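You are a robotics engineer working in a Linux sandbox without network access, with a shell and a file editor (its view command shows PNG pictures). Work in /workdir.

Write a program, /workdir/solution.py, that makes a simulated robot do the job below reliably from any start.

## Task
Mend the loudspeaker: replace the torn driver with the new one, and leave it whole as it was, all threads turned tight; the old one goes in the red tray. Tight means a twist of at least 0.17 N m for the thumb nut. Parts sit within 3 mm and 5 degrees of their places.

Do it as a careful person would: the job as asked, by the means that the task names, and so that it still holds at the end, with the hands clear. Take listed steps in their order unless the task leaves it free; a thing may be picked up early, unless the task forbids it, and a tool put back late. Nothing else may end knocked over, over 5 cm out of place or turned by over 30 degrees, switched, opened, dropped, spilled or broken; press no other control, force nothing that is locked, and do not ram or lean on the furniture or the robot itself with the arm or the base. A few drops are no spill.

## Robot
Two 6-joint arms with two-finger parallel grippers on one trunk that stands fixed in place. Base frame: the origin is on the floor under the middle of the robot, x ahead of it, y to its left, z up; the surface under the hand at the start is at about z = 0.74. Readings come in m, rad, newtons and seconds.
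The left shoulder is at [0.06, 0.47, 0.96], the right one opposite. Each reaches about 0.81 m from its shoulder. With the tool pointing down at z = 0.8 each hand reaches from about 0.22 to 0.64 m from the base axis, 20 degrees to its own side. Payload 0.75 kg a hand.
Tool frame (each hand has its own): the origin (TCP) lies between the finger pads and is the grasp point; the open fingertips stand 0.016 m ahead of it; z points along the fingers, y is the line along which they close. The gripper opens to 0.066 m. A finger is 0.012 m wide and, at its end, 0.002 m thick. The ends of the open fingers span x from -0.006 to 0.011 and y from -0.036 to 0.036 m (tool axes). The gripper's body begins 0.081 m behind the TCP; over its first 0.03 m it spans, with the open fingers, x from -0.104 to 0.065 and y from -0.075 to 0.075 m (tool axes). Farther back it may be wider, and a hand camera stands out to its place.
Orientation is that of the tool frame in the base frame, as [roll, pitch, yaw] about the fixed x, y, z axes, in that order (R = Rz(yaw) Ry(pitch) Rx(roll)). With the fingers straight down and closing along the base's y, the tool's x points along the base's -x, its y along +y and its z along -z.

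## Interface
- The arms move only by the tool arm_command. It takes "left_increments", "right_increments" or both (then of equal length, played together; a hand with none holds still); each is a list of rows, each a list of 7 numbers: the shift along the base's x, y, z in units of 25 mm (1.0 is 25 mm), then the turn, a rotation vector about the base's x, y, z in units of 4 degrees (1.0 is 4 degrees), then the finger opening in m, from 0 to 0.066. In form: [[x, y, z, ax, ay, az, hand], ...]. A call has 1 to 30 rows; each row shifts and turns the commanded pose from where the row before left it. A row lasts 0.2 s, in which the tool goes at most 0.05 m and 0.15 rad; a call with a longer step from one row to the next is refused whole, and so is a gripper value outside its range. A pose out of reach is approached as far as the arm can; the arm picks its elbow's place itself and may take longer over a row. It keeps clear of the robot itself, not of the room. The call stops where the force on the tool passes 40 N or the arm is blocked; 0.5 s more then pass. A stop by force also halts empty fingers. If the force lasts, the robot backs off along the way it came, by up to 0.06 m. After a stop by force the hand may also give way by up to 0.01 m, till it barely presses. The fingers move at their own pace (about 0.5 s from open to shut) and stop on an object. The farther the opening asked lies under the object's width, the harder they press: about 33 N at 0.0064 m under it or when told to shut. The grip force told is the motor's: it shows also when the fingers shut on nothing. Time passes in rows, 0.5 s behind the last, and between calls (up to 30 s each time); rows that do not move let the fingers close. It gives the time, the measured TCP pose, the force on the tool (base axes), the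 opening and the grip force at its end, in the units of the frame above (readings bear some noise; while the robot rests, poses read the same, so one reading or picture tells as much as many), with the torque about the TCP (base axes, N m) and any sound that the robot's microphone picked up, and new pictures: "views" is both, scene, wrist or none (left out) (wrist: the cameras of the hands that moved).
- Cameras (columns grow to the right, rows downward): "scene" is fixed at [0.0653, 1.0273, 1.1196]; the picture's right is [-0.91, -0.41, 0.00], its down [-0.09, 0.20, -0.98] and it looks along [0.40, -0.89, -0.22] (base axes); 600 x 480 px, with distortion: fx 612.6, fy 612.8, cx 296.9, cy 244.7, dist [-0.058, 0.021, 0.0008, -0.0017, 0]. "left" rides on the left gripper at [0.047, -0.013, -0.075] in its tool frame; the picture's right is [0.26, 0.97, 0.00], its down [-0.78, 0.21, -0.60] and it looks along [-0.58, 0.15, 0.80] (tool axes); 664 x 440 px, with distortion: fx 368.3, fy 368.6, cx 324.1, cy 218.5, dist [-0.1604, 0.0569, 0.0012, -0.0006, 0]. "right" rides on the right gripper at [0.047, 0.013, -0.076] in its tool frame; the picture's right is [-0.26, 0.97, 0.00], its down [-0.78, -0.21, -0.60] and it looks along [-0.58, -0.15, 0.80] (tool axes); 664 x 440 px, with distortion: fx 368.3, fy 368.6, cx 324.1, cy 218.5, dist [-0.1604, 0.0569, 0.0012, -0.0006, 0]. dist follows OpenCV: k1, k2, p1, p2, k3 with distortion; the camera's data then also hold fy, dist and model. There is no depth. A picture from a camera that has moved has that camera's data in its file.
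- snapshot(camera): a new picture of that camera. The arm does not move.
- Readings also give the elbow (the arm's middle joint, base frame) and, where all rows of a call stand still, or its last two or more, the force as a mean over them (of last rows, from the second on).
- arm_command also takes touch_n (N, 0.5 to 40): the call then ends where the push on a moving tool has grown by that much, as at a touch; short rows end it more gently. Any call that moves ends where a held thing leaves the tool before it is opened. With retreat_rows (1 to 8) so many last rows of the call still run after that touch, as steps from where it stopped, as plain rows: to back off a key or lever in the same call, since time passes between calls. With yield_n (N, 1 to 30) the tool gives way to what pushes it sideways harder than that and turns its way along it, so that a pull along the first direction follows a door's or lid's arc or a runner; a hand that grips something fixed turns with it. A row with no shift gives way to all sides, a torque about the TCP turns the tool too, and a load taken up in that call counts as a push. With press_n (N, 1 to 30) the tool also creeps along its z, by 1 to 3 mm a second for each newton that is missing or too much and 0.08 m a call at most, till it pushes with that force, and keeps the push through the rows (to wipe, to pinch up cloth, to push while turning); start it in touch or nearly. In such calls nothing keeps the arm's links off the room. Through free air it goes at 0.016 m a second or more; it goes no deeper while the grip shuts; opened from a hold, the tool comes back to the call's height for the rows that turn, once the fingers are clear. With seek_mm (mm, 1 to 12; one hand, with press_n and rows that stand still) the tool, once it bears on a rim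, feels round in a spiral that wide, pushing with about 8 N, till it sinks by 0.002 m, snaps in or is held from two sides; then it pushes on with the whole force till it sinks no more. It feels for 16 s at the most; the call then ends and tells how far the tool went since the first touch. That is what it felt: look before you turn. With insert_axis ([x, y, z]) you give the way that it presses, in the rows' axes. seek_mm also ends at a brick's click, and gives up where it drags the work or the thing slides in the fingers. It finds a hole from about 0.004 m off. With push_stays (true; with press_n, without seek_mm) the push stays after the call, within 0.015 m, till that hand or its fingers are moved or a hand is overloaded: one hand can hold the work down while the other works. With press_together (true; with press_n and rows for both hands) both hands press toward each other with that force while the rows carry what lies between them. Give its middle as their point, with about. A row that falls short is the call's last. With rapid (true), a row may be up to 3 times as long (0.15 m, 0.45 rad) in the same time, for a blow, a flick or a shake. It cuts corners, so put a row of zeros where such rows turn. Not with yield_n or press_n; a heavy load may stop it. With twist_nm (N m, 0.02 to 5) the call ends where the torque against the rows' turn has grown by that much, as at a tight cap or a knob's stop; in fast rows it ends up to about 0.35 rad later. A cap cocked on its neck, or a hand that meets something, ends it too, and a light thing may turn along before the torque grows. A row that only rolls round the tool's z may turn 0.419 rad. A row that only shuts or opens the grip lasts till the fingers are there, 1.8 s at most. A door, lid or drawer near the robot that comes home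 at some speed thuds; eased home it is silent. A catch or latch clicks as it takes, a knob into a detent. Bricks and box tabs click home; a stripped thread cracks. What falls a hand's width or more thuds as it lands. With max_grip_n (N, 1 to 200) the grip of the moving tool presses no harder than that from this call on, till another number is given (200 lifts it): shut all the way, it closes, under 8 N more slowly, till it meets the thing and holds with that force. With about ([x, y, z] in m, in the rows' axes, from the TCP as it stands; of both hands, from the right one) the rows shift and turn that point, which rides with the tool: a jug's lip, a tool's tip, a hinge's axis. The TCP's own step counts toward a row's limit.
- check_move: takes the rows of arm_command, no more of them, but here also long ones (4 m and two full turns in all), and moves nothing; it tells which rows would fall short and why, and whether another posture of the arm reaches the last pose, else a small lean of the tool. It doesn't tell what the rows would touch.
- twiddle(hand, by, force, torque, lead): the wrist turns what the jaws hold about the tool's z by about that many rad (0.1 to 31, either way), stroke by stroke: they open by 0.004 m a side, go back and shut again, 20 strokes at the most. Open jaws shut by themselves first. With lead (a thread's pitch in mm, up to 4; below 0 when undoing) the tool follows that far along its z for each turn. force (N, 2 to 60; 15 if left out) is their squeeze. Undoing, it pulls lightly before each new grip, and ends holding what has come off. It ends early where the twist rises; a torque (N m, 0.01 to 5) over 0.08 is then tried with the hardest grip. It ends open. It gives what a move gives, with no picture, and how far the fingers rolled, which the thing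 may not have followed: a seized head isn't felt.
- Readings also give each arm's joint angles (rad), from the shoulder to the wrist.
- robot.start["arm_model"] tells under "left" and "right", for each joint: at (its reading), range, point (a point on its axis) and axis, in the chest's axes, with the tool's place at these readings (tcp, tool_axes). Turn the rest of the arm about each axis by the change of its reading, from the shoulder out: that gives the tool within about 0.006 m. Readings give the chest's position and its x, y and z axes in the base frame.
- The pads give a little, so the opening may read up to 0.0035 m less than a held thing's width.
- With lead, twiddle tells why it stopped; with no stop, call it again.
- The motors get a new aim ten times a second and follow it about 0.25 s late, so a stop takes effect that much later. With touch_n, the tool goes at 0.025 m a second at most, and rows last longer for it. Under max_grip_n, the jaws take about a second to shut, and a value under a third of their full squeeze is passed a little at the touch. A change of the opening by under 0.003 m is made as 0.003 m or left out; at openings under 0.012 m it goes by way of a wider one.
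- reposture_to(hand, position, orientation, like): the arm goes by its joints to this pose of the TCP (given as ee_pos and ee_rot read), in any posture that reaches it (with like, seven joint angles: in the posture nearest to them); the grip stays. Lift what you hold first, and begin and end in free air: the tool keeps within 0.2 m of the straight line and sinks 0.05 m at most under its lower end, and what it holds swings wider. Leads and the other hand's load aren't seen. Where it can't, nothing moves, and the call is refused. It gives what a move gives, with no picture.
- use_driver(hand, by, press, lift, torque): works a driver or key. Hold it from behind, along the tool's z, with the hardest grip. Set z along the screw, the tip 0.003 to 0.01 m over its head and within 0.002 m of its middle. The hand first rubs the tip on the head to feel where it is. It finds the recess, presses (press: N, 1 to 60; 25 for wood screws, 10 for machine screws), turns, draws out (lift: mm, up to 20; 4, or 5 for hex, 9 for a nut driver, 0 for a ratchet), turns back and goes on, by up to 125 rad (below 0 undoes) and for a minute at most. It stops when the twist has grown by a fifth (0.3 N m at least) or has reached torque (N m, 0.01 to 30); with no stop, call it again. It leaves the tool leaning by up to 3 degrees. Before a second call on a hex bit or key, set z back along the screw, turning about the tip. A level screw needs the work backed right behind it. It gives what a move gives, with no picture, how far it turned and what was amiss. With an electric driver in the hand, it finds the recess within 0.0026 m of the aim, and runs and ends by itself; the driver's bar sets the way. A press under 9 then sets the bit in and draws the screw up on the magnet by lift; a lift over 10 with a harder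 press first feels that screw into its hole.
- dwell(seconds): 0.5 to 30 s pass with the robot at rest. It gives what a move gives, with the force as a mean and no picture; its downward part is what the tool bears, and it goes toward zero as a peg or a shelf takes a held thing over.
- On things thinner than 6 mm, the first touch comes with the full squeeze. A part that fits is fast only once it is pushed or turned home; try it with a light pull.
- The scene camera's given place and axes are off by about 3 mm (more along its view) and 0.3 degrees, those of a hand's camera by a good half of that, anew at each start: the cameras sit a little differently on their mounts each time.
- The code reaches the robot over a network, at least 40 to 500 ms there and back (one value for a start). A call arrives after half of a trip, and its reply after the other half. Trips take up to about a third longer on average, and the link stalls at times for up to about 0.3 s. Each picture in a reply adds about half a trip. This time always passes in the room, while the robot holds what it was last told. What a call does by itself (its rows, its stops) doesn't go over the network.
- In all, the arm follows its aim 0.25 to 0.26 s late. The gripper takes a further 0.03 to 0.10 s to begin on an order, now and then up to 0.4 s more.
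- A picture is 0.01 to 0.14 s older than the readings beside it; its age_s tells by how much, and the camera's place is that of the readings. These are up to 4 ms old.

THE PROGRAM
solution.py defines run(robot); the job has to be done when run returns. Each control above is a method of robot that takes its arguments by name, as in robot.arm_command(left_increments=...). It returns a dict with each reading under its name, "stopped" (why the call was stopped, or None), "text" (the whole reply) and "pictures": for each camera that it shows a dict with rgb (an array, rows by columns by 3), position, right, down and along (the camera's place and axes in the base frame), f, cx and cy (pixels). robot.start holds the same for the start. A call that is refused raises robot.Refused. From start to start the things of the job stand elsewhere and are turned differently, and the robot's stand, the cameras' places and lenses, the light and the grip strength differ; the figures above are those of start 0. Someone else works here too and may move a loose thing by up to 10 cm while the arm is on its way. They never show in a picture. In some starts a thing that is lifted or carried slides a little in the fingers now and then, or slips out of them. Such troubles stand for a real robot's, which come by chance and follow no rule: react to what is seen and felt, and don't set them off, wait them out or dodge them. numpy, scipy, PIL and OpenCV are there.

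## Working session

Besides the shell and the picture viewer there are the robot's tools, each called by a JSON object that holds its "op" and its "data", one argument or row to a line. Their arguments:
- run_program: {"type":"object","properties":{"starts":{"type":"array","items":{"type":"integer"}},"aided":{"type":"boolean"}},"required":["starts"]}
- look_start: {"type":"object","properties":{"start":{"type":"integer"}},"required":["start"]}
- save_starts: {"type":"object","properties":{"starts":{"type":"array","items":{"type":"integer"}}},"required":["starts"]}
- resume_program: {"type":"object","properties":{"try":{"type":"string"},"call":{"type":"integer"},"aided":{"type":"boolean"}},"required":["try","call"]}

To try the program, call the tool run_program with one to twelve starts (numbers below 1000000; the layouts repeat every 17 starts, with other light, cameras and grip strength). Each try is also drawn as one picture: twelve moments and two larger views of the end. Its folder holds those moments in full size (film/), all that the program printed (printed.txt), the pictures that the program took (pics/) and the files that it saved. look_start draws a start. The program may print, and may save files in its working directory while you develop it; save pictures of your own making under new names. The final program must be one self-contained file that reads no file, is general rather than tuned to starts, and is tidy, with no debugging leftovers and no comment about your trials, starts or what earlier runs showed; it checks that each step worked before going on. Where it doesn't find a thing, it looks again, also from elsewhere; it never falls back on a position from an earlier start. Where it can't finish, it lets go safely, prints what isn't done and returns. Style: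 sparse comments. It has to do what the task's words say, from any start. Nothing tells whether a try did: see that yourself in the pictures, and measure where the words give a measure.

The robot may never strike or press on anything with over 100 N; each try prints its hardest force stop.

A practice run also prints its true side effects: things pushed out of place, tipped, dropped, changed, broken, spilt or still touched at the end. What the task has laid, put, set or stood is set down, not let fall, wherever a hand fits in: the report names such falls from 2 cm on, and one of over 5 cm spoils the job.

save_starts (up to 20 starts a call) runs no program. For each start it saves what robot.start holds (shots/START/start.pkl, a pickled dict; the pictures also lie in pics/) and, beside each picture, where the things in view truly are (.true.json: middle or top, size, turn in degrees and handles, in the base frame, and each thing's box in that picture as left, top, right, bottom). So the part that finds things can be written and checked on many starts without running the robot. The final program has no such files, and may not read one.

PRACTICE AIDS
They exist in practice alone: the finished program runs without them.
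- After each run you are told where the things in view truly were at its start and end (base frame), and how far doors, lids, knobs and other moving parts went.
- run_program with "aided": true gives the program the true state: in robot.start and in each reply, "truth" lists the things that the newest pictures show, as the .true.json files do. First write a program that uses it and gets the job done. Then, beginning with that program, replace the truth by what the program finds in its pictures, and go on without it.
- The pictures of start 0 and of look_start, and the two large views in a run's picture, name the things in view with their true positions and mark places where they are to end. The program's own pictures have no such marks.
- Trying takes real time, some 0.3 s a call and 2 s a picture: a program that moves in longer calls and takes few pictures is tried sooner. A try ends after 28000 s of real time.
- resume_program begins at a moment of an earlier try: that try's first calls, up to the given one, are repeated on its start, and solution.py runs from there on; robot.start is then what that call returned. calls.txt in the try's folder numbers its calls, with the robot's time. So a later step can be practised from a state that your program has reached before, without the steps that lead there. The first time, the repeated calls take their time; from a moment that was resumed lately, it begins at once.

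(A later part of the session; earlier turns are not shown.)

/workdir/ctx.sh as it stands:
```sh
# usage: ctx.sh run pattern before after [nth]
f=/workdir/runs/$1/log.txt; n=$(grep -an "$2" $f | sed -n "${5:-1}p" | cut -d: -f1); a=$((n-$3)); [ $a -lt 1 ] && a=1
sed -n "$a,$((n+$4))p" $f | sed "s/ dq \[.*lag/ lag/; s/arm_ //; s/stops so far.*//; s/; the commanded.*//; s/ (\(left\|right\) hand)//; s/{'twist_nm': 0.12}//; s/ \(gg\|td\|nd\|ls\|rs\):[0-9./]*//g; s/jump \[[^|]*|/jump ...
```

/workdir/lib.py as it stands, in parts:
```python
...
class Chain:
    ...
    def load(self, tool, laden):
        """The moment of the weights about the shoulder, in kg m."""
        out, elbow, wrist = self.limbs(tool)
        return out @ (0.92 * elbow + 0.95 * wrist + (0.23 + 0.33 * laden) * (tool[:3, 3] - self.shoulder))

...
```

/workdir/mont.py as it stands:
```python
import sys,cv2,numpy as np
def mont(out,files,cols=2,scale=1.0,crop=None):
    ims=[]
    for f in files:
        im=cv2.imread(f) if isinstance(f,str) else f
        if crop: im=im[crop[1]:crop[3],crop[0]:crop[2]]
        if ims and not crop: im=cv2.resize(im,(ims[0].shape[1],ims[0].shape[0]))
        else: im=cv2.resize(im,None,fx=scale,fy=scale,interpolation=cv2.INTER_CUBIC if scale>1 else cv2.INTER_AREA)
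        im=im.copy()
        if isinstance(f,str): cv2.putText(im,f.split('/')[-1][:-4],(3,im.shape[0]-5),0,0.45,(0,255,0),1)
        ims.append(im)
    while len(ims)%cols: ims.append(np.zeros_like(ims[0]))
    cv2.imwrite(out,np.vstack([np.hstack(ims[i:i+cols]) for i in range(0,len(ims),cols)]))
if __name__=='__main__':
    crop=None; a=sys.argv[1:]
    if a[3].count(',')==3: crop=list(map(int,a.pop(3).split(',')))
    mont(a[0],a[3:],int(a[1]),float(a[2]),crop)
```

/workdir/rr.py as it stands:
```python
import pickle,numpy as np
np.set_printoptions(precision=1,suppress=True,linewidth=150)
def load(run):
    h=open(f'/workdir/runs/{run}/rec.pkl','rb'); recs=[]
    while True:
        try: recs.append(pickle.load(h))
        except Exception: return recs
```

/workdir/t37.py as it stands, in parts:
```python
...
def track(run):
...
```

```bash
cd /workdir && W=200 sh ctx.sh 041_start30 "===== 1 " 0 22;  W=200 sh ctx.sh 041_start30 "right nut is not" 9 0 2; W=200 sh ctx.sh 041_start30 "right nut is not" 9 0 3
```

```text
===== 1 take_off_nut right nut
 #71 t153 repo l n1 d[0 0 0] r0 -> [ 269.2 400.2 1019.4] F[ 1.6 -0.6 2.1] T[-0.04, -0.05, 0.02] w36.9 g0
 #72 t153 repo r n1 d[0 0 0] r0 -> [ 271.2 -413.7 1018.1] F[ 0.3 -0.7 0.5] T[0.02, 0.01, 0.01] w66.0 g0
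 #73 t156 r n13 d[131.5 334.7 -72.9] r32 -> [404.3 -79.8 943. ] F[-3.2 -3.7 -0.7] T[0.03, -0.08, -0.03] w40.0 g0
 miss [-2.2 -0.8 -1.8] [-0.2 0. -0.3] lag [ 2. -15. 6. -1. -9. 2.] slack 49 load 0.83
 look #74 r 2.9s cab 0.70/327 jump [ 0.93 6.25 5.74] rn:0.71/115 turns 0.22
 #75 t158 r n3 d[ 10. 17.5 -25.9] r2 -> [412.8 -64.1 915.1] F[-3.9 -3.1 -0.1] T[-0.04, 0.05, 0.02] w40.0 g0
 miss [-2.7 0.2 0.1] [ 0.3 0.1 -0. ] lag [ 1. -15. -0. 1. -12. 4.] slack 42 load 0.86
 look #76 r 3.1s cab 0.66/338 jump [ 0.62 0.19 -0.09] rn:0.66/149 turns 0.05
 #77 t160 r n4 d[ 5.1 5.8 -18.4] r0 -> [417.5 -58.4 897. ] F[-2.4 -3.9 0.2] T[-0.08, 0.02, 0.01] w40.0 g0
 miss [-2.8 0.1 0. ] [ 0.2 0.4 -0. ] lag [ -1. -12. -4. 6. -8. 3.] slack 41 load 0.88
 look #78 r 1.8s cab 0.61/319 jump [ 0.63 0.30 -0.01] rn:0.63/173 turns 0.04
 #79 t162 r n5 d[-0.3 -1.1 2.9] r56 -> [417.4 -58.6 896.2] F[-0.6 -1.1 -0.5] T[0.08, -0.05, 0.0] w40.0 g0
 #80 t162 r n1 d[-1.9 -2.3 0. ] r1 -> [415.6 -60.9 896.6] F[ 0.7 0.5 -0.7] T[0.03, -0.09, 0.0] w40.0 g0
 corr [ 0.4 0.4 0. -2.7 -0.1 0.9] > [ 0.4 -0.5 0.3 0.4 -0. 0.6] cmd [ 0. -0. 0. -0. 15. 0.] got [-0. -1. -0. -0. 15. 4.] lag [ -1. -17. -7. 2. 1. 1.]
 #81 t169 r n26 d[-1.2 -1.2 -0.5] r0 -> [414.5 -62.9 895.7] F[ 0.3 -0.8 0.3] T[0.0, -0.04, -0.04] w36.0 g0
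 look #82 r 5.0s cab 0.13/129 jump [ -0.00 -0.00 0.00] rn:0.17/173 turns 0.70
PRINT Trying again, as the right nut is not where it should be
 #83 t171 r n3 d[ 0.1 -0.9 -1. ] r0 -> [414.6 -62.7 895.5] F[2. 2.4 1.1] T[-0.05, 0.05, -0.01] w36.0 g0
 #84 t172 r n4 d[ 1.1 1.1 43.1] r2 -> [414.5 -62.8 924.5] F[ 0.6 0.8 -1.7] T[0.03, -0.07, 0.01] w36.0 g0
 miss [ 0.4 -0. -0.3] [-0. 0. -0.3] lag [ -0. -35. -19. 0. 5. 1.] slack 35 load 0.87
 look #85 r 4.6s cab 0.10/145 jump [ 0.00 -0.00 0.00]
 #86 t175 repo r n1 d[0 0 0] r0 -> [ 269. -410. 1018.3] F[2. 0.9 1.6] T[-0.06, 0.02, -0.02] w36.0 g0
 #97 t195 r n3 d[ 7.2 13.8 -29.4] r1 -> [440.5 -61.2 915.1] F[-3.2 -3.9 -1. ] T[-0.05, 0.03, -0.02] w40.0 g0
 miss [-0.2 0.1 -0.2] [ 0.1 0.2 -0.2] lag [ 2. -3. -29. 4. 4. 7.] slack 26 load 0.90
 look #98 r 1.6s cab 0.70/246 jump [ 0.01 -0.43 0.16] ln:0.76/20 rn:0.63/147 turns 0.09
 #99 t197 r n4 d[ 5.4 5.7 -17.6] r0 -> [445.8 -54.9 897.4] F[-3.8 -4.3 -0.3] T[-0.09, 0.06, -0.02] w40.0 g0
 miss [-1.5 -0.4 -0.3] [-0. 0.5 0.4] lag [ 1. -3. -29. 3. 8. -0.] slack 23 load 0.91
 look #100 r 2.0s cab 0.74/174 jump [ 0.07 -0.06 -0.00] rn:0.62/169 turns -0.08
 #101 t199 r n5 d[-0.6 -2.8 1.2] r56 -> [444.9 -55.3 894.8] F[-1.2 -0.9 -0.3] T[0.01, 0.01, 0.0] w40.0 g0
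 #102 t206 r n26 d[-3.7 -1.2 -2.6] r1 -> [441. -56.1 895. ] F[-3.3 -3.2 -1.1] T[0.08, -0.01, 0.03] w36.0 g0
 look #103 r 2.9s cab 0.06/123 jump [ 0.00 0.00 0.00] rn:0.12/164 turns 0.57
PRINT Trying again, as the right nut is not where it should be
 #125 t244 r n22 d[-2.1 0.5 -0.1] r0 -> [473.1 -53.2 896.1] F[2.5 2.1 0.9] T[-0.01, 0.08, 0.02] w36.0 g0
 look #126 r 2.5s cab 0.82/128 jump [ -1.28 -1.30 0.14] rn:0.65/172 turns 0.28
 spin -0.08 -> 0.28 miss [-0.3 -3. 0.7] lean 6.8 slack 22 swing 0.80 cab [-1.4 -1.5 0.1]
 #127 t245 r n1 d[ 2.6 -2.6 -0. ] r0 -> [474.1 -54.3 895.9] F[ 0.6 -0.1 0.1] T[0.03, 0.02, 0.0] w36.0 g0
 corr [ 0.5 -0.3 0.1 -0.3 -3. 0.7] > [ 0.5 -0.3 0.3 -0.2 -1.5 0.9] cmd [-6. -0. 0. -0. -0. 0.] got [-2. 1. -1. -1. 1. 3.] lag [ -5. -23. 2. 1. -4. -0.]
 #128 t246 r n1 d[ 1.6 -1.5 0.2] r1 -> [475.8 -56.3 896.1] F[0.1 0.6 0.5] T[-0.06, 0.08, -0.01] w36.0 g0
 corr [ 0.5 -0.3 0.3 -0.2 -1.5 0.9] > [ 0.7 -0.3 0.5 0. 1.2 0.8] cmd [ -0. -0. 0. -11. -0. 0.] got [-3. -1. 2. -4. -1. 1.] lag [ -2. -21. -1. -5. -4. -1.]
 #129 t252 r n22 d[-4.3 1.1 -0.5] r0 -> [475.8 -67.1 890.5] F[-5.9 -7.8 1.6] T[-0.15, 0.1, 0.1] w34.7 g0
 look #130 r 1.9s cab 0.11/106 jump [ -0.00 0.00 0.00] rn:0.08/157 turns 0.79
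PRINT Trying again, as the right nut is not where it should be
```

```bash
cd /workdir && python3 mont.py v/m.png 2 0.8 runs/041_start30/ov/0078.jpg runs/041_start30/ov/0082.jpg runs/041_start30/ov/0100.jpg runs/041_start30/ov/0130.jpg; sed -n '/def guard_shape/,/^def /p' src/b_shapes.py; sed -n '/def fingers_shape/,/^def /p;/def hand_points/,/^def /p' src/b_shapes.py; grep -n "FINGER" src/b_shapes.py | head
```

```text
def guard_shape():
    """Origin in the middle of the ring's underside, the ears along y."""
    s = Shape(80)
    s.tube(0, 0, 50, 56, 0.5, 5)
    s.box(-11, 11, 53, 77.3, 0.5, 5, hole=(0, STUD_Y, 4))
    s.box(-11, 11, -77.3, -53, 0.5, 5, hole=(0, -STUD_Y, 4))
    s.merge()
    for x, half in (-28, 41), (0, 50), (28, 41):
        s.box(x - 1.5, x + 1.5, -half, half, 1, 4.5)
    s.box(-6, 6, -15, 15, 4, 17.6, weight=0)
    s.rectangle(-6, 6, -15, 15, 17.6)
    return s


def sleeve_shape():
def fingers_shape(opening):
    """The fingers' outlines, in the tool's frame."""
    s = Shape(60)
    half = opening / MM / 2
    for side in -1, 1:
        s.line((8.5, side * (half + 2.1), 15), (15.9, side * (half + 18.7), -22))
        s.line((7.8, side * half, 16), (-0.5, side * half, 16), 3.0)
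        s.line((-1.7, side * (half + 0.2), 14), (-19.5, side * (half + 5), -34))
    return s


def finger_corners(opening):
def hand_points(opening):
    body = np.mgrid[-104:66:6.5, -75:76:6, -111:-80:30].reshape(3, -1).T
    camera = np.mgrid[30:66:5, -35:36:5, -68:-67].reshape(3, -1).T
    return np.vstack(finger_points(opening) + [body * MM, camera * MM])
212:FINGERTIP = 16 * MM
213:FINGER_HULLS = [
231:    return [(np.array(hull) * MM + Y * opening / 2) * [1, side, 1] for hull in FINGER_HULLS for side in (1, -1)]
```

View /workdir/v/m.png

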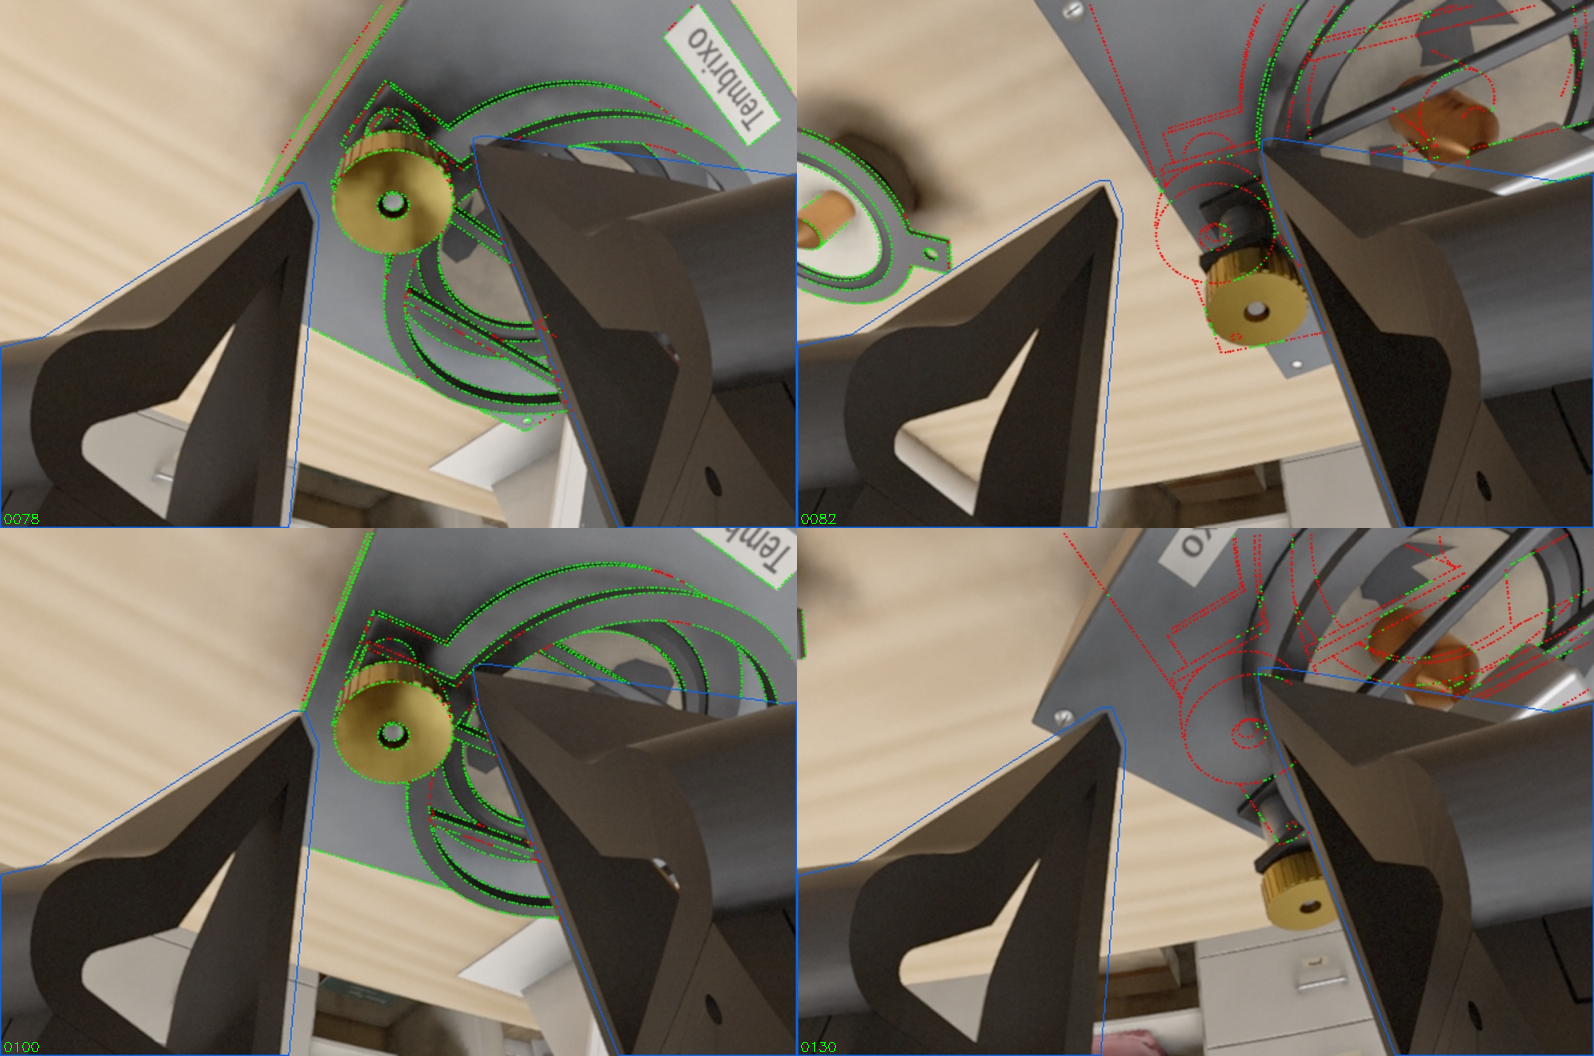

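```bash
cd /workdir && cat > t38.py <<'E'
import sys,glob
from t37 import *
np.set_printoptions(precision=2)
rows=[]
for d in sorted(sum([glob.glob(f'runs/{p}*') for p in sys.argv[1:]],[])):
    run=d.split('/')[1]; recs=load(run); o=track(run)
    for side in 'left','right':
        cur=None; seg=[]
        def flush():
            if cur is not None and len(seg)>25: rows.append(np.r_[cur,np.median(seg,0),side=='left'])
        for i,s,name,w,far,q2 in o:
            if name=='stop': flush(); cur=None; seg=[]; continue
            if s!=side: continue
            if name=='reposture_to':
                flush(); seg=[]; k,r=recs[i][1:]; cur=(np.array(k['position'])-r[s+'_ee_pos'])*1e3
                if len(rows)==3: print(r['text'].split('truth')[0][-420:])
            else: seg.append(w)
        flush()
r=np.array(rows); print(len(r),'lag at repo mean',r[:,:3].mean(0),'sd',r[:,:3].std(0),'offset',r[:,3:5].mean(0),r[:,3:5].std(0))
A=np.c_[r[:,:3],r[:,5],np.ones(len(r))]; x=np.linalg.lstsq(A,r[:,3:5],rcond=None)[0]; print(x.T,(r[:,3:5]-A@x).std(0))
E
python3 t38.py 040 041
```

```text
, 1.2551]
right_ee_pos: [0.2688, -0.3965, 1.0211]
right_ee_rot: [3.105, 0.01, -2.822]
right_ft_force: [3.2, 0.6, 0.7]
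right_ft_torque: [-0.04, -0.1, -0.03]
right_gripper_width: 0.043
right_grasp_force: 0.1
right_joint angles: [0.305, -0.456, 0.0, 2.142, 0.037, 1.447, -0.019]
right_elbow: [-0.0149, -0.4941, 1.2559]
chest position: [-0.0001, -0.0001, 0.96]
chest axes: [[1.0, 0.0, 0.0], [0.0, 1.0, 0.0], [0.0, 0.0, 1.0]]
1.255]
right_ee_pos: [0.2692, -0.3952, 1.0214]
right_ee_rot: [3.108, 0.007, -2.819]
right_ft_force: [2.3, 0.8, 1.5]
right_ft_torque: [0.0, 0.07, 0.02]
right_gripper_width: 0.0267
right_grasp_force: 0.1
right_joint angles: [0.312, -0.45, 0.0, 2.138, 0.035, 1.449, -0.017]
right_elbow: [-0.0129, -0.494, 1.256]
chest position: [-0.0001, -0.0001, 0.96]
chest axes: [[1.0, -0.0001, 0.0], [0.0001, 1.0, 0.0], [0.0, 0.0, 1.0]]
111 lag at repo mean [0.55 0.09 4.94] sd [1.61 1.   4.68] offset [-0.09  0.06] [0.84 0.63]
[[ 0.   -0.04  0.01  0.39 -0.3 ]
 [ 0.09  0.02 -0.02  0.46 -0.11]] [0.82 0.59]
```

```bash
cd /workdir && cat >> t36.py <<'E'
print('hand out/side vs cmd out/side, miss out/side, const')
A=np.c_[r[:,7:9],r[:,3:5],np.ones(len(r))]; x=np.linalg.lstsq(A,r[:,5:7],rcond=None)[0]; print(x.T,'sd',r[:,5:7].std(0),'res',(r[:,5:7]-A@x).std(0),'cmd sd',r[:,7:9].std(0),r[:,7:9].mean(0))
print('miss after out',np.percentile(r[:,11],[1,5,25,50,75,95,99]),'side',np.percentile(r[:,12],[1,5,25,50,75,95,99]))
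for a,b in (-9,-3),(-3,-2),(-2,-1),(-1,0),(0,1),(1,2),(2,3),(3,9):
    s=(r[:,7]>a)&(r[:,7]<=b); print(a,b,s.sum(),'hand out %.1f sd %.1f'%(r[s,5].mean(),r[s,5].std()))
E
python3 t36.py 038 040 | tail -12
```

```text
hand out/side vs cmd out/side, miss out/side, const
[[ 0.42 -0.08  0.02 -0.11  0.04]
 [-0.07  0.36 -0.11  0.23  0.11]] sd [0.88 0.78] res [0.73 0.69] cmd sd [1.15 0.98] [0.28 0.2 ]
miss after out [-2.4 -1.7 -0.8 -0.2  0.7  1.8  2.8] side [-2.7  -1.54 -0.7  -0.1   0.5   1.34  2.03]
-9 -3 15 hand out -3.7 sd 2.0
-3 -2 21 hand out -0.9 sd 0.8
-2 -1 85 hand out -0.4 sd 0.9
-1 0 406 hand out -0.1 sd 0.7
0 1 541 hand out 0.3 sd 0.7
1 2 211 hand out 0.5 sd 0.6
2 3 72 hand out 0.7 sd 0.6
3 9 22 hand out 1.1 sd 0.5
```

```bash
cd /workdir && wc -l src/*.py && cat src/d_arm.py
```

```text
   82 src/a_geom.py
  243 src/b_shapes.py
  361 src/c_vision.py
  417 src/d_arm.py
  188 src/e_bench.py
  603 src/f_job.py
 1894 total


# ---------------------------------------------------------------- the arms

JOINTS = [0, 1, 3, 4, 5, 6]
DOWN = np.diag([-1.0, 1.0, -1.0])
OPEN = 0.066
PAD = np.array([2.5, 0, 11]) * MM
EASY_LOAD, MOST_LOAD = 1.0, 1.11


class Trouble(Exception):
    pass


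def pointing(heading, lean=0.0):
    """Tool axes: the camera looks toward heading and the fingers lean that way from straight down."""
    return turn(Z * heading) @ turn(-Y * lean) @ DOWN


def holding(point, axes, pad=PAD):
    return pose(point - axes @ pad, axes)


def heading_of(tool):
    return np.arctan2(-tool[0, 1], tool[1, 1])


class Chain:
    """The joints of one arm, counted the same way round for both."""

    def __init__(self, model, chest):
        axes = unit(np.array(model["axis"])[JOINTS]) @ chest[:3, :3].T
        self.tool = chest @ pose(model["tcp"], Rotation.from_matrix(np.array(model["tool_axes"]).T).as_matrix())
        self.signs = np.sign([axes[0, 2], 1, 1, 1, 1, axes[5] @ self.tool[:3, 2]])
        self.zero = np.array(model["at"])[JOINTS] * self.signs
        self.axes = axes * self.signs[:, None]
        self.points = apply(chest, np.array(model["point"])[JOINTS])
        self.shoulder, elbow, wrist = self.points[[1, 2, 4]]
        self.upper, self.fore = np.linalg.norm(elbow - self.shoulder), np.linalg.norm(wrist - elbow)
        self.wrist_in_tool = apply(inv(self.tool), wrist)

    def frames(self, q):
        """The tool's pose, and each joint's axis and a point on it."""
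        where, axes, points = np.eye(4), np.empty((6, 3)), np.empty((6, 3))
        for j in range(6):
            axes[j], points[j] = where[:3, :3] @ self.axes[j], apply(where, self.points[j])
            spin = turn(self.axes[j] * (q[j] - self.zero[j]))
            where = where @ pose(self.points[j] - spin @ self.points[j], spin)
        return where @ self.tool, axes, points

    def at(self, q):
        return self.frames(q)[0]

    def jacobian(self, q):
        tool, axes, points = self.frames(q)
        return tool, np.r_[axes.T, np.cross(axes, tool[:3, 3] - points).T]

    def slack(self, tool):
        """How much farther the arm could stretch."""
        return self.upper + self.fore - np.linalg.norm(apply(tool, self.wrist_in_tool) - self.shoulder)

    def limbs(self, tool):
        """The level way toward the wrist, and where the elbow and the wrist are from the shoulder."""
        wrist = apply(tool, self.wrist_in_tool) - self.shoulder
        out, far = unit(wrist * [1, 1, 0]), np.linalg.norm(wrist)
        fold = np.arccos(min((self.upper ** 2 + far ** 2 - self.fore ** 2) / (2 * self.upper * far), 1))
        slope = np.arcsin(wrist[2] / far) + fold
        return out, self.upper * (out * np.cos(slope) + Z * np.sin(slope)), wrist

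    def load(self, tool, laden):
        """The moment of the weights about the shoulder, in kg m."""
        out, elbow, wrist = self.limbs(tool)
        return out @ (0.92 * elbow + 0.95 * wrist + (0.23 + 0.33 * laden) * (tool[:3, 3] - self.shoulder))

    def bend(self, tool):
        """The angle between the forearm and the fingers. A straight wrist can't steer."""
        _, elbow, wrist = self.limbs(tool)
        return np.arccos(np.clip(unit(wrist - elbow) @ tool[:3, 2], -1, 1))

    def azimuth(self, place):
        return np.arctan2(place[1] - self.shoulder[1], place[0] - self.shoulder[0])

    def distances(self, places):
        return np.linalg.norm((places - self.shoulder)[..., :2], axis=-1)

    def solve(self, target, q):
        q = np.array(q, float)
        for _ in range(50):
            tool, jacobian = self.jacobian(q)
            miss = np.r_[turn_of(target[:3, :3] @ tool[:3, :3].T), target[:3, 3] - tool[:3, 3]]
            change = np.linalg.solve(jacobian.T @ jacobian + 1e-5 * np.eye(6), jacobian.T @ miss)
            q += change * min(1, 0.4 / max(np.abs(change).max(), 1e-9))
            q[2] = max(q[2], 0.22)
            if np.abs(change).max() < 1e-5:
                break
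        q[5] = wrap(q[5])
        return q


class Calibration:
    """A Kalman filter over where the cabinet stands and how the arms and their cameras differ from the readings."""

    OFFSET, SAG, MOUNT, LOCAL = slice(0, 6), slice(6, 12), slice(12, 18), slice(18, 24)
    CABINET = slice(48, 52)
    LOCAL_SIGMA = np.r_[np.full(3, 0.2 * DEG), np.full(3, 0.6 * MM)]

    def __init__(self):
        arm = np.r_[np.array([0.6, 0.6, 0.8, 1.5, 1.5, 2.0]) * DEG, np.array([0, 1.5, 2, 3, 3, 0]) * DEG + 1e-6,
                    np.full(3, 0.25 * DEG), np.full(3, 2 * MM), self.LOCAL_SIGMA]
        self.state = np.zeros(52)
        self.covariance = np.diag(np.r_[arm, arm, np.ones(4)] ** 2)

    def cabinet(self, state=None):
        x, y, z, yaw = (self.state if state is None else state)[self.CABINET]
        return level((x, y, z), yaw)

    def set_cabinet(self, place, yaw):
        self.state[self.CABINET] = np.r_[place, yaw]
        self.covariance[self.CABINET] = self.covariance[:, self.CABINET] = 0
        self.loosen_cabinet(6 * MM, 1.5 * DEG, 2 * MM)

    def loosen_cabinet(self, side, yaw, height=0.0):
        self.covariance[self.CABINET, self.CABINET] += np.diag([side, side, height, yaw]) ** 2

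    def drift(self, first, keep):
        at = np.arange(first, first + 24)[self.LOCAL]
        self.state[at] *= keep
        self.covariance[at] *= keep
        self.covariance[:, at] *= keep
        self.covariance[at, at] += (1 - keep ** 2) * self.LOCAL_SIGMA ** 2

    def expect(self, function):
        """The pose that a function of the state gives, its covariance, and its slopes."""
        where = function(self.state)
        back = inv(where)
        slopes = np.array([six_of(back @ function(self.state + 1e-6 * e)) / 1e-6 for e in np.eye(52)]).T
        return where, slopes @ self.covariance @ slopes.T + spread(0.03, 0.03, 0.1, 0.1), slopes

    def learn(self, expected, found, doubt):
        where, covariance, slopes = expected
        gain = self.covariance @ slopes.T @ np.linalg.inv(covariance)
        self.state += gain @ six_of(inv(where) @ found)
        self.covariance -= gain @ (covariance - doubt) @ gain.T
        self.covariance = (self.covariance + self.covariance.T) / 2


class Arm:
    """Moves one hand to true poses, allowing for calibration and for the joints' sag and friction."""

    WINDUP = np.array([40, 40, 70, 40, 50, 40]) * 1e-3
    JUMP = np.array([1.2, 2.5, 4, 3, 3, 3]) * 1e-3

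    def __init__(self, robot, side, calibration):
        self.robot, self.side, self.calibration = robot, side, calibration
        self.first = 0 if side == "left" else 24
        self.sign = 1 if side == "left" else -1
        start = robot.start
        chest = pose(start["chest position"], Rotation.from_matrix(np.array(start["chest axes"]).T).as_matrix())
        self.chain = Chain(start["arm_model"][side], chest)
        self.q = None
        self.take(start)
        self.told_mount = inv(self.read) @ Picture(start["pictures"][side]).told
        self.opening, self.laden = OPEN, False
        self.lose_aim()

    def take(self, reply):
        self.reply = reply
        self.read = pose(reply[self.side + "_ee_pos"],
                         Rotation.from_euler("xyz", reply[self.side + "_ee_rot"]).as_matrix())
        self.width = reply[self.side + "_gripper_width"]
        self.squeeze = reply[self.side + "_grasp_force"]
        self.force = np.array(reply.get(self.side + "_mean force", reply[self.side + "_ft_force"]))
        self.torque = np.array(reply[self.side + "_ft_torque"])
        self.stopped = reply["stopped"] or ("out of reach" if "out of reach" in reply["text"] else None)
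        q = np.array(reply[self.side + "_joint angles"])[JOINTS] * self.chain.signs
        q = self.chain.solve(self.read, q)
        if self.q is not None:
            self.calibration.drift(self.first, np.exp(-0.02 - np.abs(q - self.q) @ [8, 5, 3, 3, 3, 1.5]))
        self.q = q

    def lose_aim(self):
        """After a stop the commanded pose can only be guessed, till the next reposture."""
        self.aim, self.aim_known = self.chain.at(self.q + self.band(self.q)[1]), False

    def own(self, state):
        return (self.calibration.state if state is None else state)[self.first:self.first + 24]

    def error(self, q, state=None):
        """The true tool pose in the frame of the pose that is read."""
        own = self.own(state)
        tool, axes, points = self.chain.frames(q)
        masses = np.array([tool[:3, 3], (points[2] + points[4]) / 2, points[4], *[(points[5] + tool[:3, 3]) / 2] * 3])
        levers = (np.cross(masses - points, -Z) * axes).sum(1) / [1, 0.3, 0.3, 0.3, 0.3, 1]
        bent = self.chain.at(q + own[Calibration.OFFSET] + own[Calibration.SAG] * levers)
        return inv(tool) @ bent @ nudge(own[Calibration.LOCAL])

    def tool(self, state=None):
        return self.read @ self.error(self.q, state)

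    def mount(self, state=None):
        return self.told_mount @ nudge(self.own(state)[Calibration.MOUNT])

    def camera(self, state=None):
        return self.tool(state) @ self.mount(state)

    def plan(self, target):
        """The joint readings at which the tool is truly at the target."""
        q, reading = self.q, target
        if np.linalg.norm(six_of(inv(self.read) @ target)) > 0.5:
            q = np.array([self.chain.azimuth(target[:3, 3]), 0.4, 1.4, 0, 1.3, 0])
        for _ in range(2):
            q = self.chain.solve(reading, q)
            reading = target @ inv(self.error(q))
        return self.chain.solve(reading, q)

    def reaches(self, target, slack=13 * MM):
        return self.chain.slack(target) > slack

    def within_reach(self, target, slack):
        """The target, drawn in toward the shoulder or pushed away from it where need be."""
        out = unit((target[:3, 3] - self.chain.shoulder) * [1, 1, 0])
        target = shifted(target, out * max(0.22 - (target[:3, 3] - self.chain.shoulder) @ out, 0))
        for _ in range(200):
            target = target if self.reaches(target, slack) else shifted(target, -2 * MM * out)
        return target

    def lean_for(self, place, point, slack):
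        """The least lean at which a point of the tool gets to a place."""
        heading = self.chain.azimuth(place)
        return next((lean for lean in np.arange(50) * DEG
                     if self.reaches(holding(place, pointing(heading, lean), point), slack)), np.inf)

    def call(self, control, **arguments):
        try:
            self.take(getattr(self.robot, control)(**arguments))
        except self.robot.Refused as refusal:
            raise Trouble(f"the {self.side} arm refused a move: {refusal}")
        if self.stopped:
            self.lose_aim()
            raise Trouble(f"the {self.side} arm fell short: {self.stopped}")

    def rows(self, aims, openings=None, **options):
        """Leads the commanded pose through the given poses."""
        openings = [self.opening] * len(aims) if openings is None else openings
        self.opening = openings[-1]
        steps = []
        for a, b, opening in zip([self.aim] + aims, aims, openings):
            shift, spin = b[:3, 3] - a[:3, 3], turn_of(b[:3, :3] @ a[:3, :3].T)
            roll = np.linalg.norm(np.cross(spin, a[:3, 2])) < 1e-5
            count = int(max(np.linalg.norm(shift) / 0.048, np.linalg.norm(spin) / (0.418 if roll else 0.145))) + 1
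            steps += [[*shift / count / 0.025, *spin / count / (4 * DEG), opening]] * count
        for at in range(0, len(steps), 30):
            self.call("arm_command", **{self.side + "_increments": np.array(steps[at:at + 30]).tolist()},
                      views="none", **options)
        self.aim = aims[-1]

    def band(self, q):
        """The least and the greatest lead of the command over the joints at which friction holds them still."""
        load = self.chain.load(self.chain.at(q), self.laden)
        rising = np.interp(load, [0.2, 0.9, 1.05, 1.14], [-14, -39, -51, -63])
        sinking = np.interp(load, [0.5, 0.9, 1.1], [-2, -7, -13])
        return np.array([[-2, rising, -15 - 6 * self.laden, -3, -3, -3],
                         [2, sinking, -2 - 6 * self.laden, 3, 3, 3]]) * 1e-3

    def eased(self):
        """The command under which the arm pushes least. It errs downward, as a grip tends to lift the hand."""
        low, high = self.band(self.q)
        return self.chain.at(self.q + low + (high - low) * [0.5, 0.7, 0.7, 0.5, 0.5, 0.5])

    def lead(self, q, least=0.004):
        """The joint angles to command, so that the joints come to rest at q."""
        change, (low, high) = q - self.q, self.band(q)
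        lag = (self.chain.solve(self.aim, self.q) - self.q).clip(low - self.WINDUP, high + self.WINDUP)
        lag[1] = max(lag[1], low[1] - 0.008)
        wanted = np.where(change > 0, high, low)
        share = np.where((wanted - lag) * change > 0, np.abs(change) / least, np.abs(change) / 0.05 - 0.5)
        return q + lag + (wanted - lag) * share.clip(0, 1)

    def reposture(self, target):
        """Goes by the joints, in free air."""
        q = self.lead(self.plan(target))
        aim = self.chain.at(q)
        self.call("reposture_to", hand=self.side, position=aim[:3, 3].tolist(),
                  like=np.insert(q * self.chain.signs, 2, 0).tolist(),
                  orientation=Rotation.from_matrix(aim[:3, :3]).as_euler("xyz").tolist())
        self.aim, self.aim_known = aim, True

    def regain_aim(self):
        if not self.aim_known:
            self.reposture(self.tool())

    def move(self, target, opening=None, pace=0.025, most_lead=np.inf):
        """One straight move. Its first row takes up the friction, so that all joints start together.

        A wide turn follows the joints. That tilts the hand on the way, so it is lifted by what a held part may dip.
        """
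        if opening is not None:
            self.opening = opening
        q = self.plan(target)
        last = self.lead(q)
        first = self.q + last - q
        last[1] = max(last[1], self.q[1] - most_lead)
        start, end = self.chain.at(first), self.chain.at(last)
        shift, spin = end[:3, 3] - start[:3, 3], turn_of(inv(start) @ end)
        rolled = np.abs(last - first)[[0, 3, 5]].sum()
        wide = rolled > 1.5
        heave = (first[1] - last[1]) * (self.chain.load(self.read, self.laden) > EASY_LOAD)
        count = int(max(np.linalg.norm(shift) / pace, (wide * rolled + np.linalg.norm(spin)) / 0.13, heave / 0.02)) + 1
        aims = []
        for t in np.linspace(0, 1, count + 1):
            straight = start[:3, :3] @ turn(t * spin)
            axes = self.chain.at(first + t * (last - first))[:3, :3] if wide else straight
            dip = 0.08 * np.linalg.norm((axes @ straight.T)[2, :2])
            aims.append(pose(start[:3, 3] + t * shift + Z * dip, axes))
        self.rows(aims + [end])

    def rolled(self, by, start):
        """Commanded poses that turn the wrist alone, clockwise from above."""
        return [start @ level((0, 0, 0), by * t) for t in np.linspace(0, 1, int(abs(by) / 0.417) + 2)[1:]]

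    def miss(self, target, point=PAD):
        """How far a point of the tool is from where the target puts it, and the tool's turn from the target."""
        tool = self.tool()
        return apply(target, point) - apply(tool, point), turn_of(target[:3, :3] @ tool[:3, :3].T)

    def errors(self, target, point, limits):
        """The turn and the shift that are missing (outward, sideways, up) in units of the limits, and their slopes."""
        ways = turn(Z * self.chain.azimuth(target[:3, 3])).T
        shift, spin = self.miss(target, point)
        tool, slopes = self.chain.jacobian(self.q)
        slopes[3:] -= cross_matrix(tool[:3, :3] @ point) @ slopes[:3]
        scale = np.kron(np.eye(2), ways) / (np.array(limits) * np.repeat([DEG, MM], 3))[:, None]
        return scale @ np.r_[spin, shift], scale @ slopes

    def correct(self, target, point, limits):
        """Moves only the joints that help, since every joint that is moved jumps a little."""
        error, slopes = self.errors(target, point, limits)
        weights = (slopes ** 2).sum(0)
        best = np.inf, None
        for used in np.array(list(np.ndindex((2,) * 6)))[1:]:
            free = slopes * used
            change = np.linalg.solve(free.T @ free + np.diag(0.01 * weights), free.T @ error)
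            cost = ((error - slopes @ change) ** 2).sum() + weights @ (used * self.JUMP ** 2 + 0.01 * change ** 2)
            if change[1] >= 0 or self.chain.load(self.read, self.laden) < MOST_LOAD:
                best = min(best, (cost, change), key=lambda option: option[0])
        change = best[1] * min(1, 0.1 / np.abs(best[1]).max())
        if np.abs(change).max() > 5e-4:
            self.rows([self.chain.at(self.lead(self.q + change, least=0.001))])

    def settle(self, target, point, limits, tries=5):
        """The limits are in degrees and millimetres."""
        for left in range(tries, -1, -1):
            error = self.errors(target, point, limits)[0]
            if max(np.hypot(*error[:2]), abs(error[2]), np.hypot(*error[3:5]), abs(error[5])) < 1:
                return True
            if left:
                self.correct(target, point, limits)
        return False

    def rise(self):
        """The joint change, and the tool's shift, for each metre that the shoulder alone lifts the tool."""
        way = self.chain.jacobian(self.q)[1][3:, 1]
        return np.eye(6)[1] / way[2], way / way[2]

    def climb(self, target, point):
        """Goes up in steps: a loaded shoulder stalls if it is led too far, and the hand then drifts inward."""
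        out, aside = turn(Z * self.chain.azimuth(target[:3, 3])) @ X, 0.5 * MM
        for _ in range(7):
            left = self.miss(target, point)[0][2]
            if left < 4 * MM:
                break
            step = shifted(target, -Z * (left - 16 * MM) * (left > 22 * MM))
            self.move(shifted(step, out * aside), pace=0.008, most_lead=0.074)
            aside = np.clip(aside + 0.7 * self.miss(step, point)[0] @ out, -5 * MM, 5 * MM)

    def sink(self, target, point=PAD, short=1 * MM, limits=(2, 2, 2, 1.2, 1.2, 1.5)):
        """Goes down in steps till the point is that close above the target, or held up. No limits, no steering."""
        if -self.miss(target, point)[0][2] > 13 * MM + max(short, 0):
            self.move(shifted(target, self.rise()[1] * (7 * MM + max(short, 0))), pace=0.012)
        gaps = []
        while len(gaps) < 14:
            gaps.append(-self.miss(target, point)[0][2])
            if gaps[-1] < short:
                return True
            back = 2 if self.force[2] > 7 else 4
            if len(gaps) >= back and gaps[-back] - gaps[-1] < 0.4 * MM * back:
                break
            down, (joints, way) = np.clip(gaps[-1] - short, 2 * MM, 4 * MM), self.rise()
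            if limits and np.abs(self.errors(shifted(target, way * gaps[-1]), point, limits)[0][2:]).max() > 1:
                self.correct(shifted(target, way * (gaps[-1] - down)), point, limits)
            else:
                self.rows([self.chain.at(self.lead(self.q - joints * down, least=0.001))])
        return False

    def holds(self, part):
        return abs(self.width - part.width) < 4 * MM

    def grip(self, opening):
        self.rows([self.eased()] * 3, [self.opening, opening, opening])

    def picture(self, reply=None):
        picture = Picture((reply or self.robot.snapshot(camera=self.side))["pictures"][self.side])
        picture.cover(self.mount(), self.width)
        picture.camera = self.camera()
        return picture

    def calibrate_mount(self, picture):
        """Finds the camera's place on the hand from the fingers in its picture."""
        expected = self.calibration.expect(lambda state: inv(self.mount(state)))
        fit = Fit()
        fit.add("camera", np.eye(4), spread(1e-3, 1e-3, 1e-3, 1e-3))
        fit.add("fingers", *expected[:2], fingers_shape(self.width), on="camera")
        fit.view(picture, "camera", ["fingers"])
        fit.solve()
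        if fit.share("fingers") > 0.55:
            self.calibration.learn(expected, fit.between("camera", "fingers"), fit.doubt("camera", "fingers"))
```

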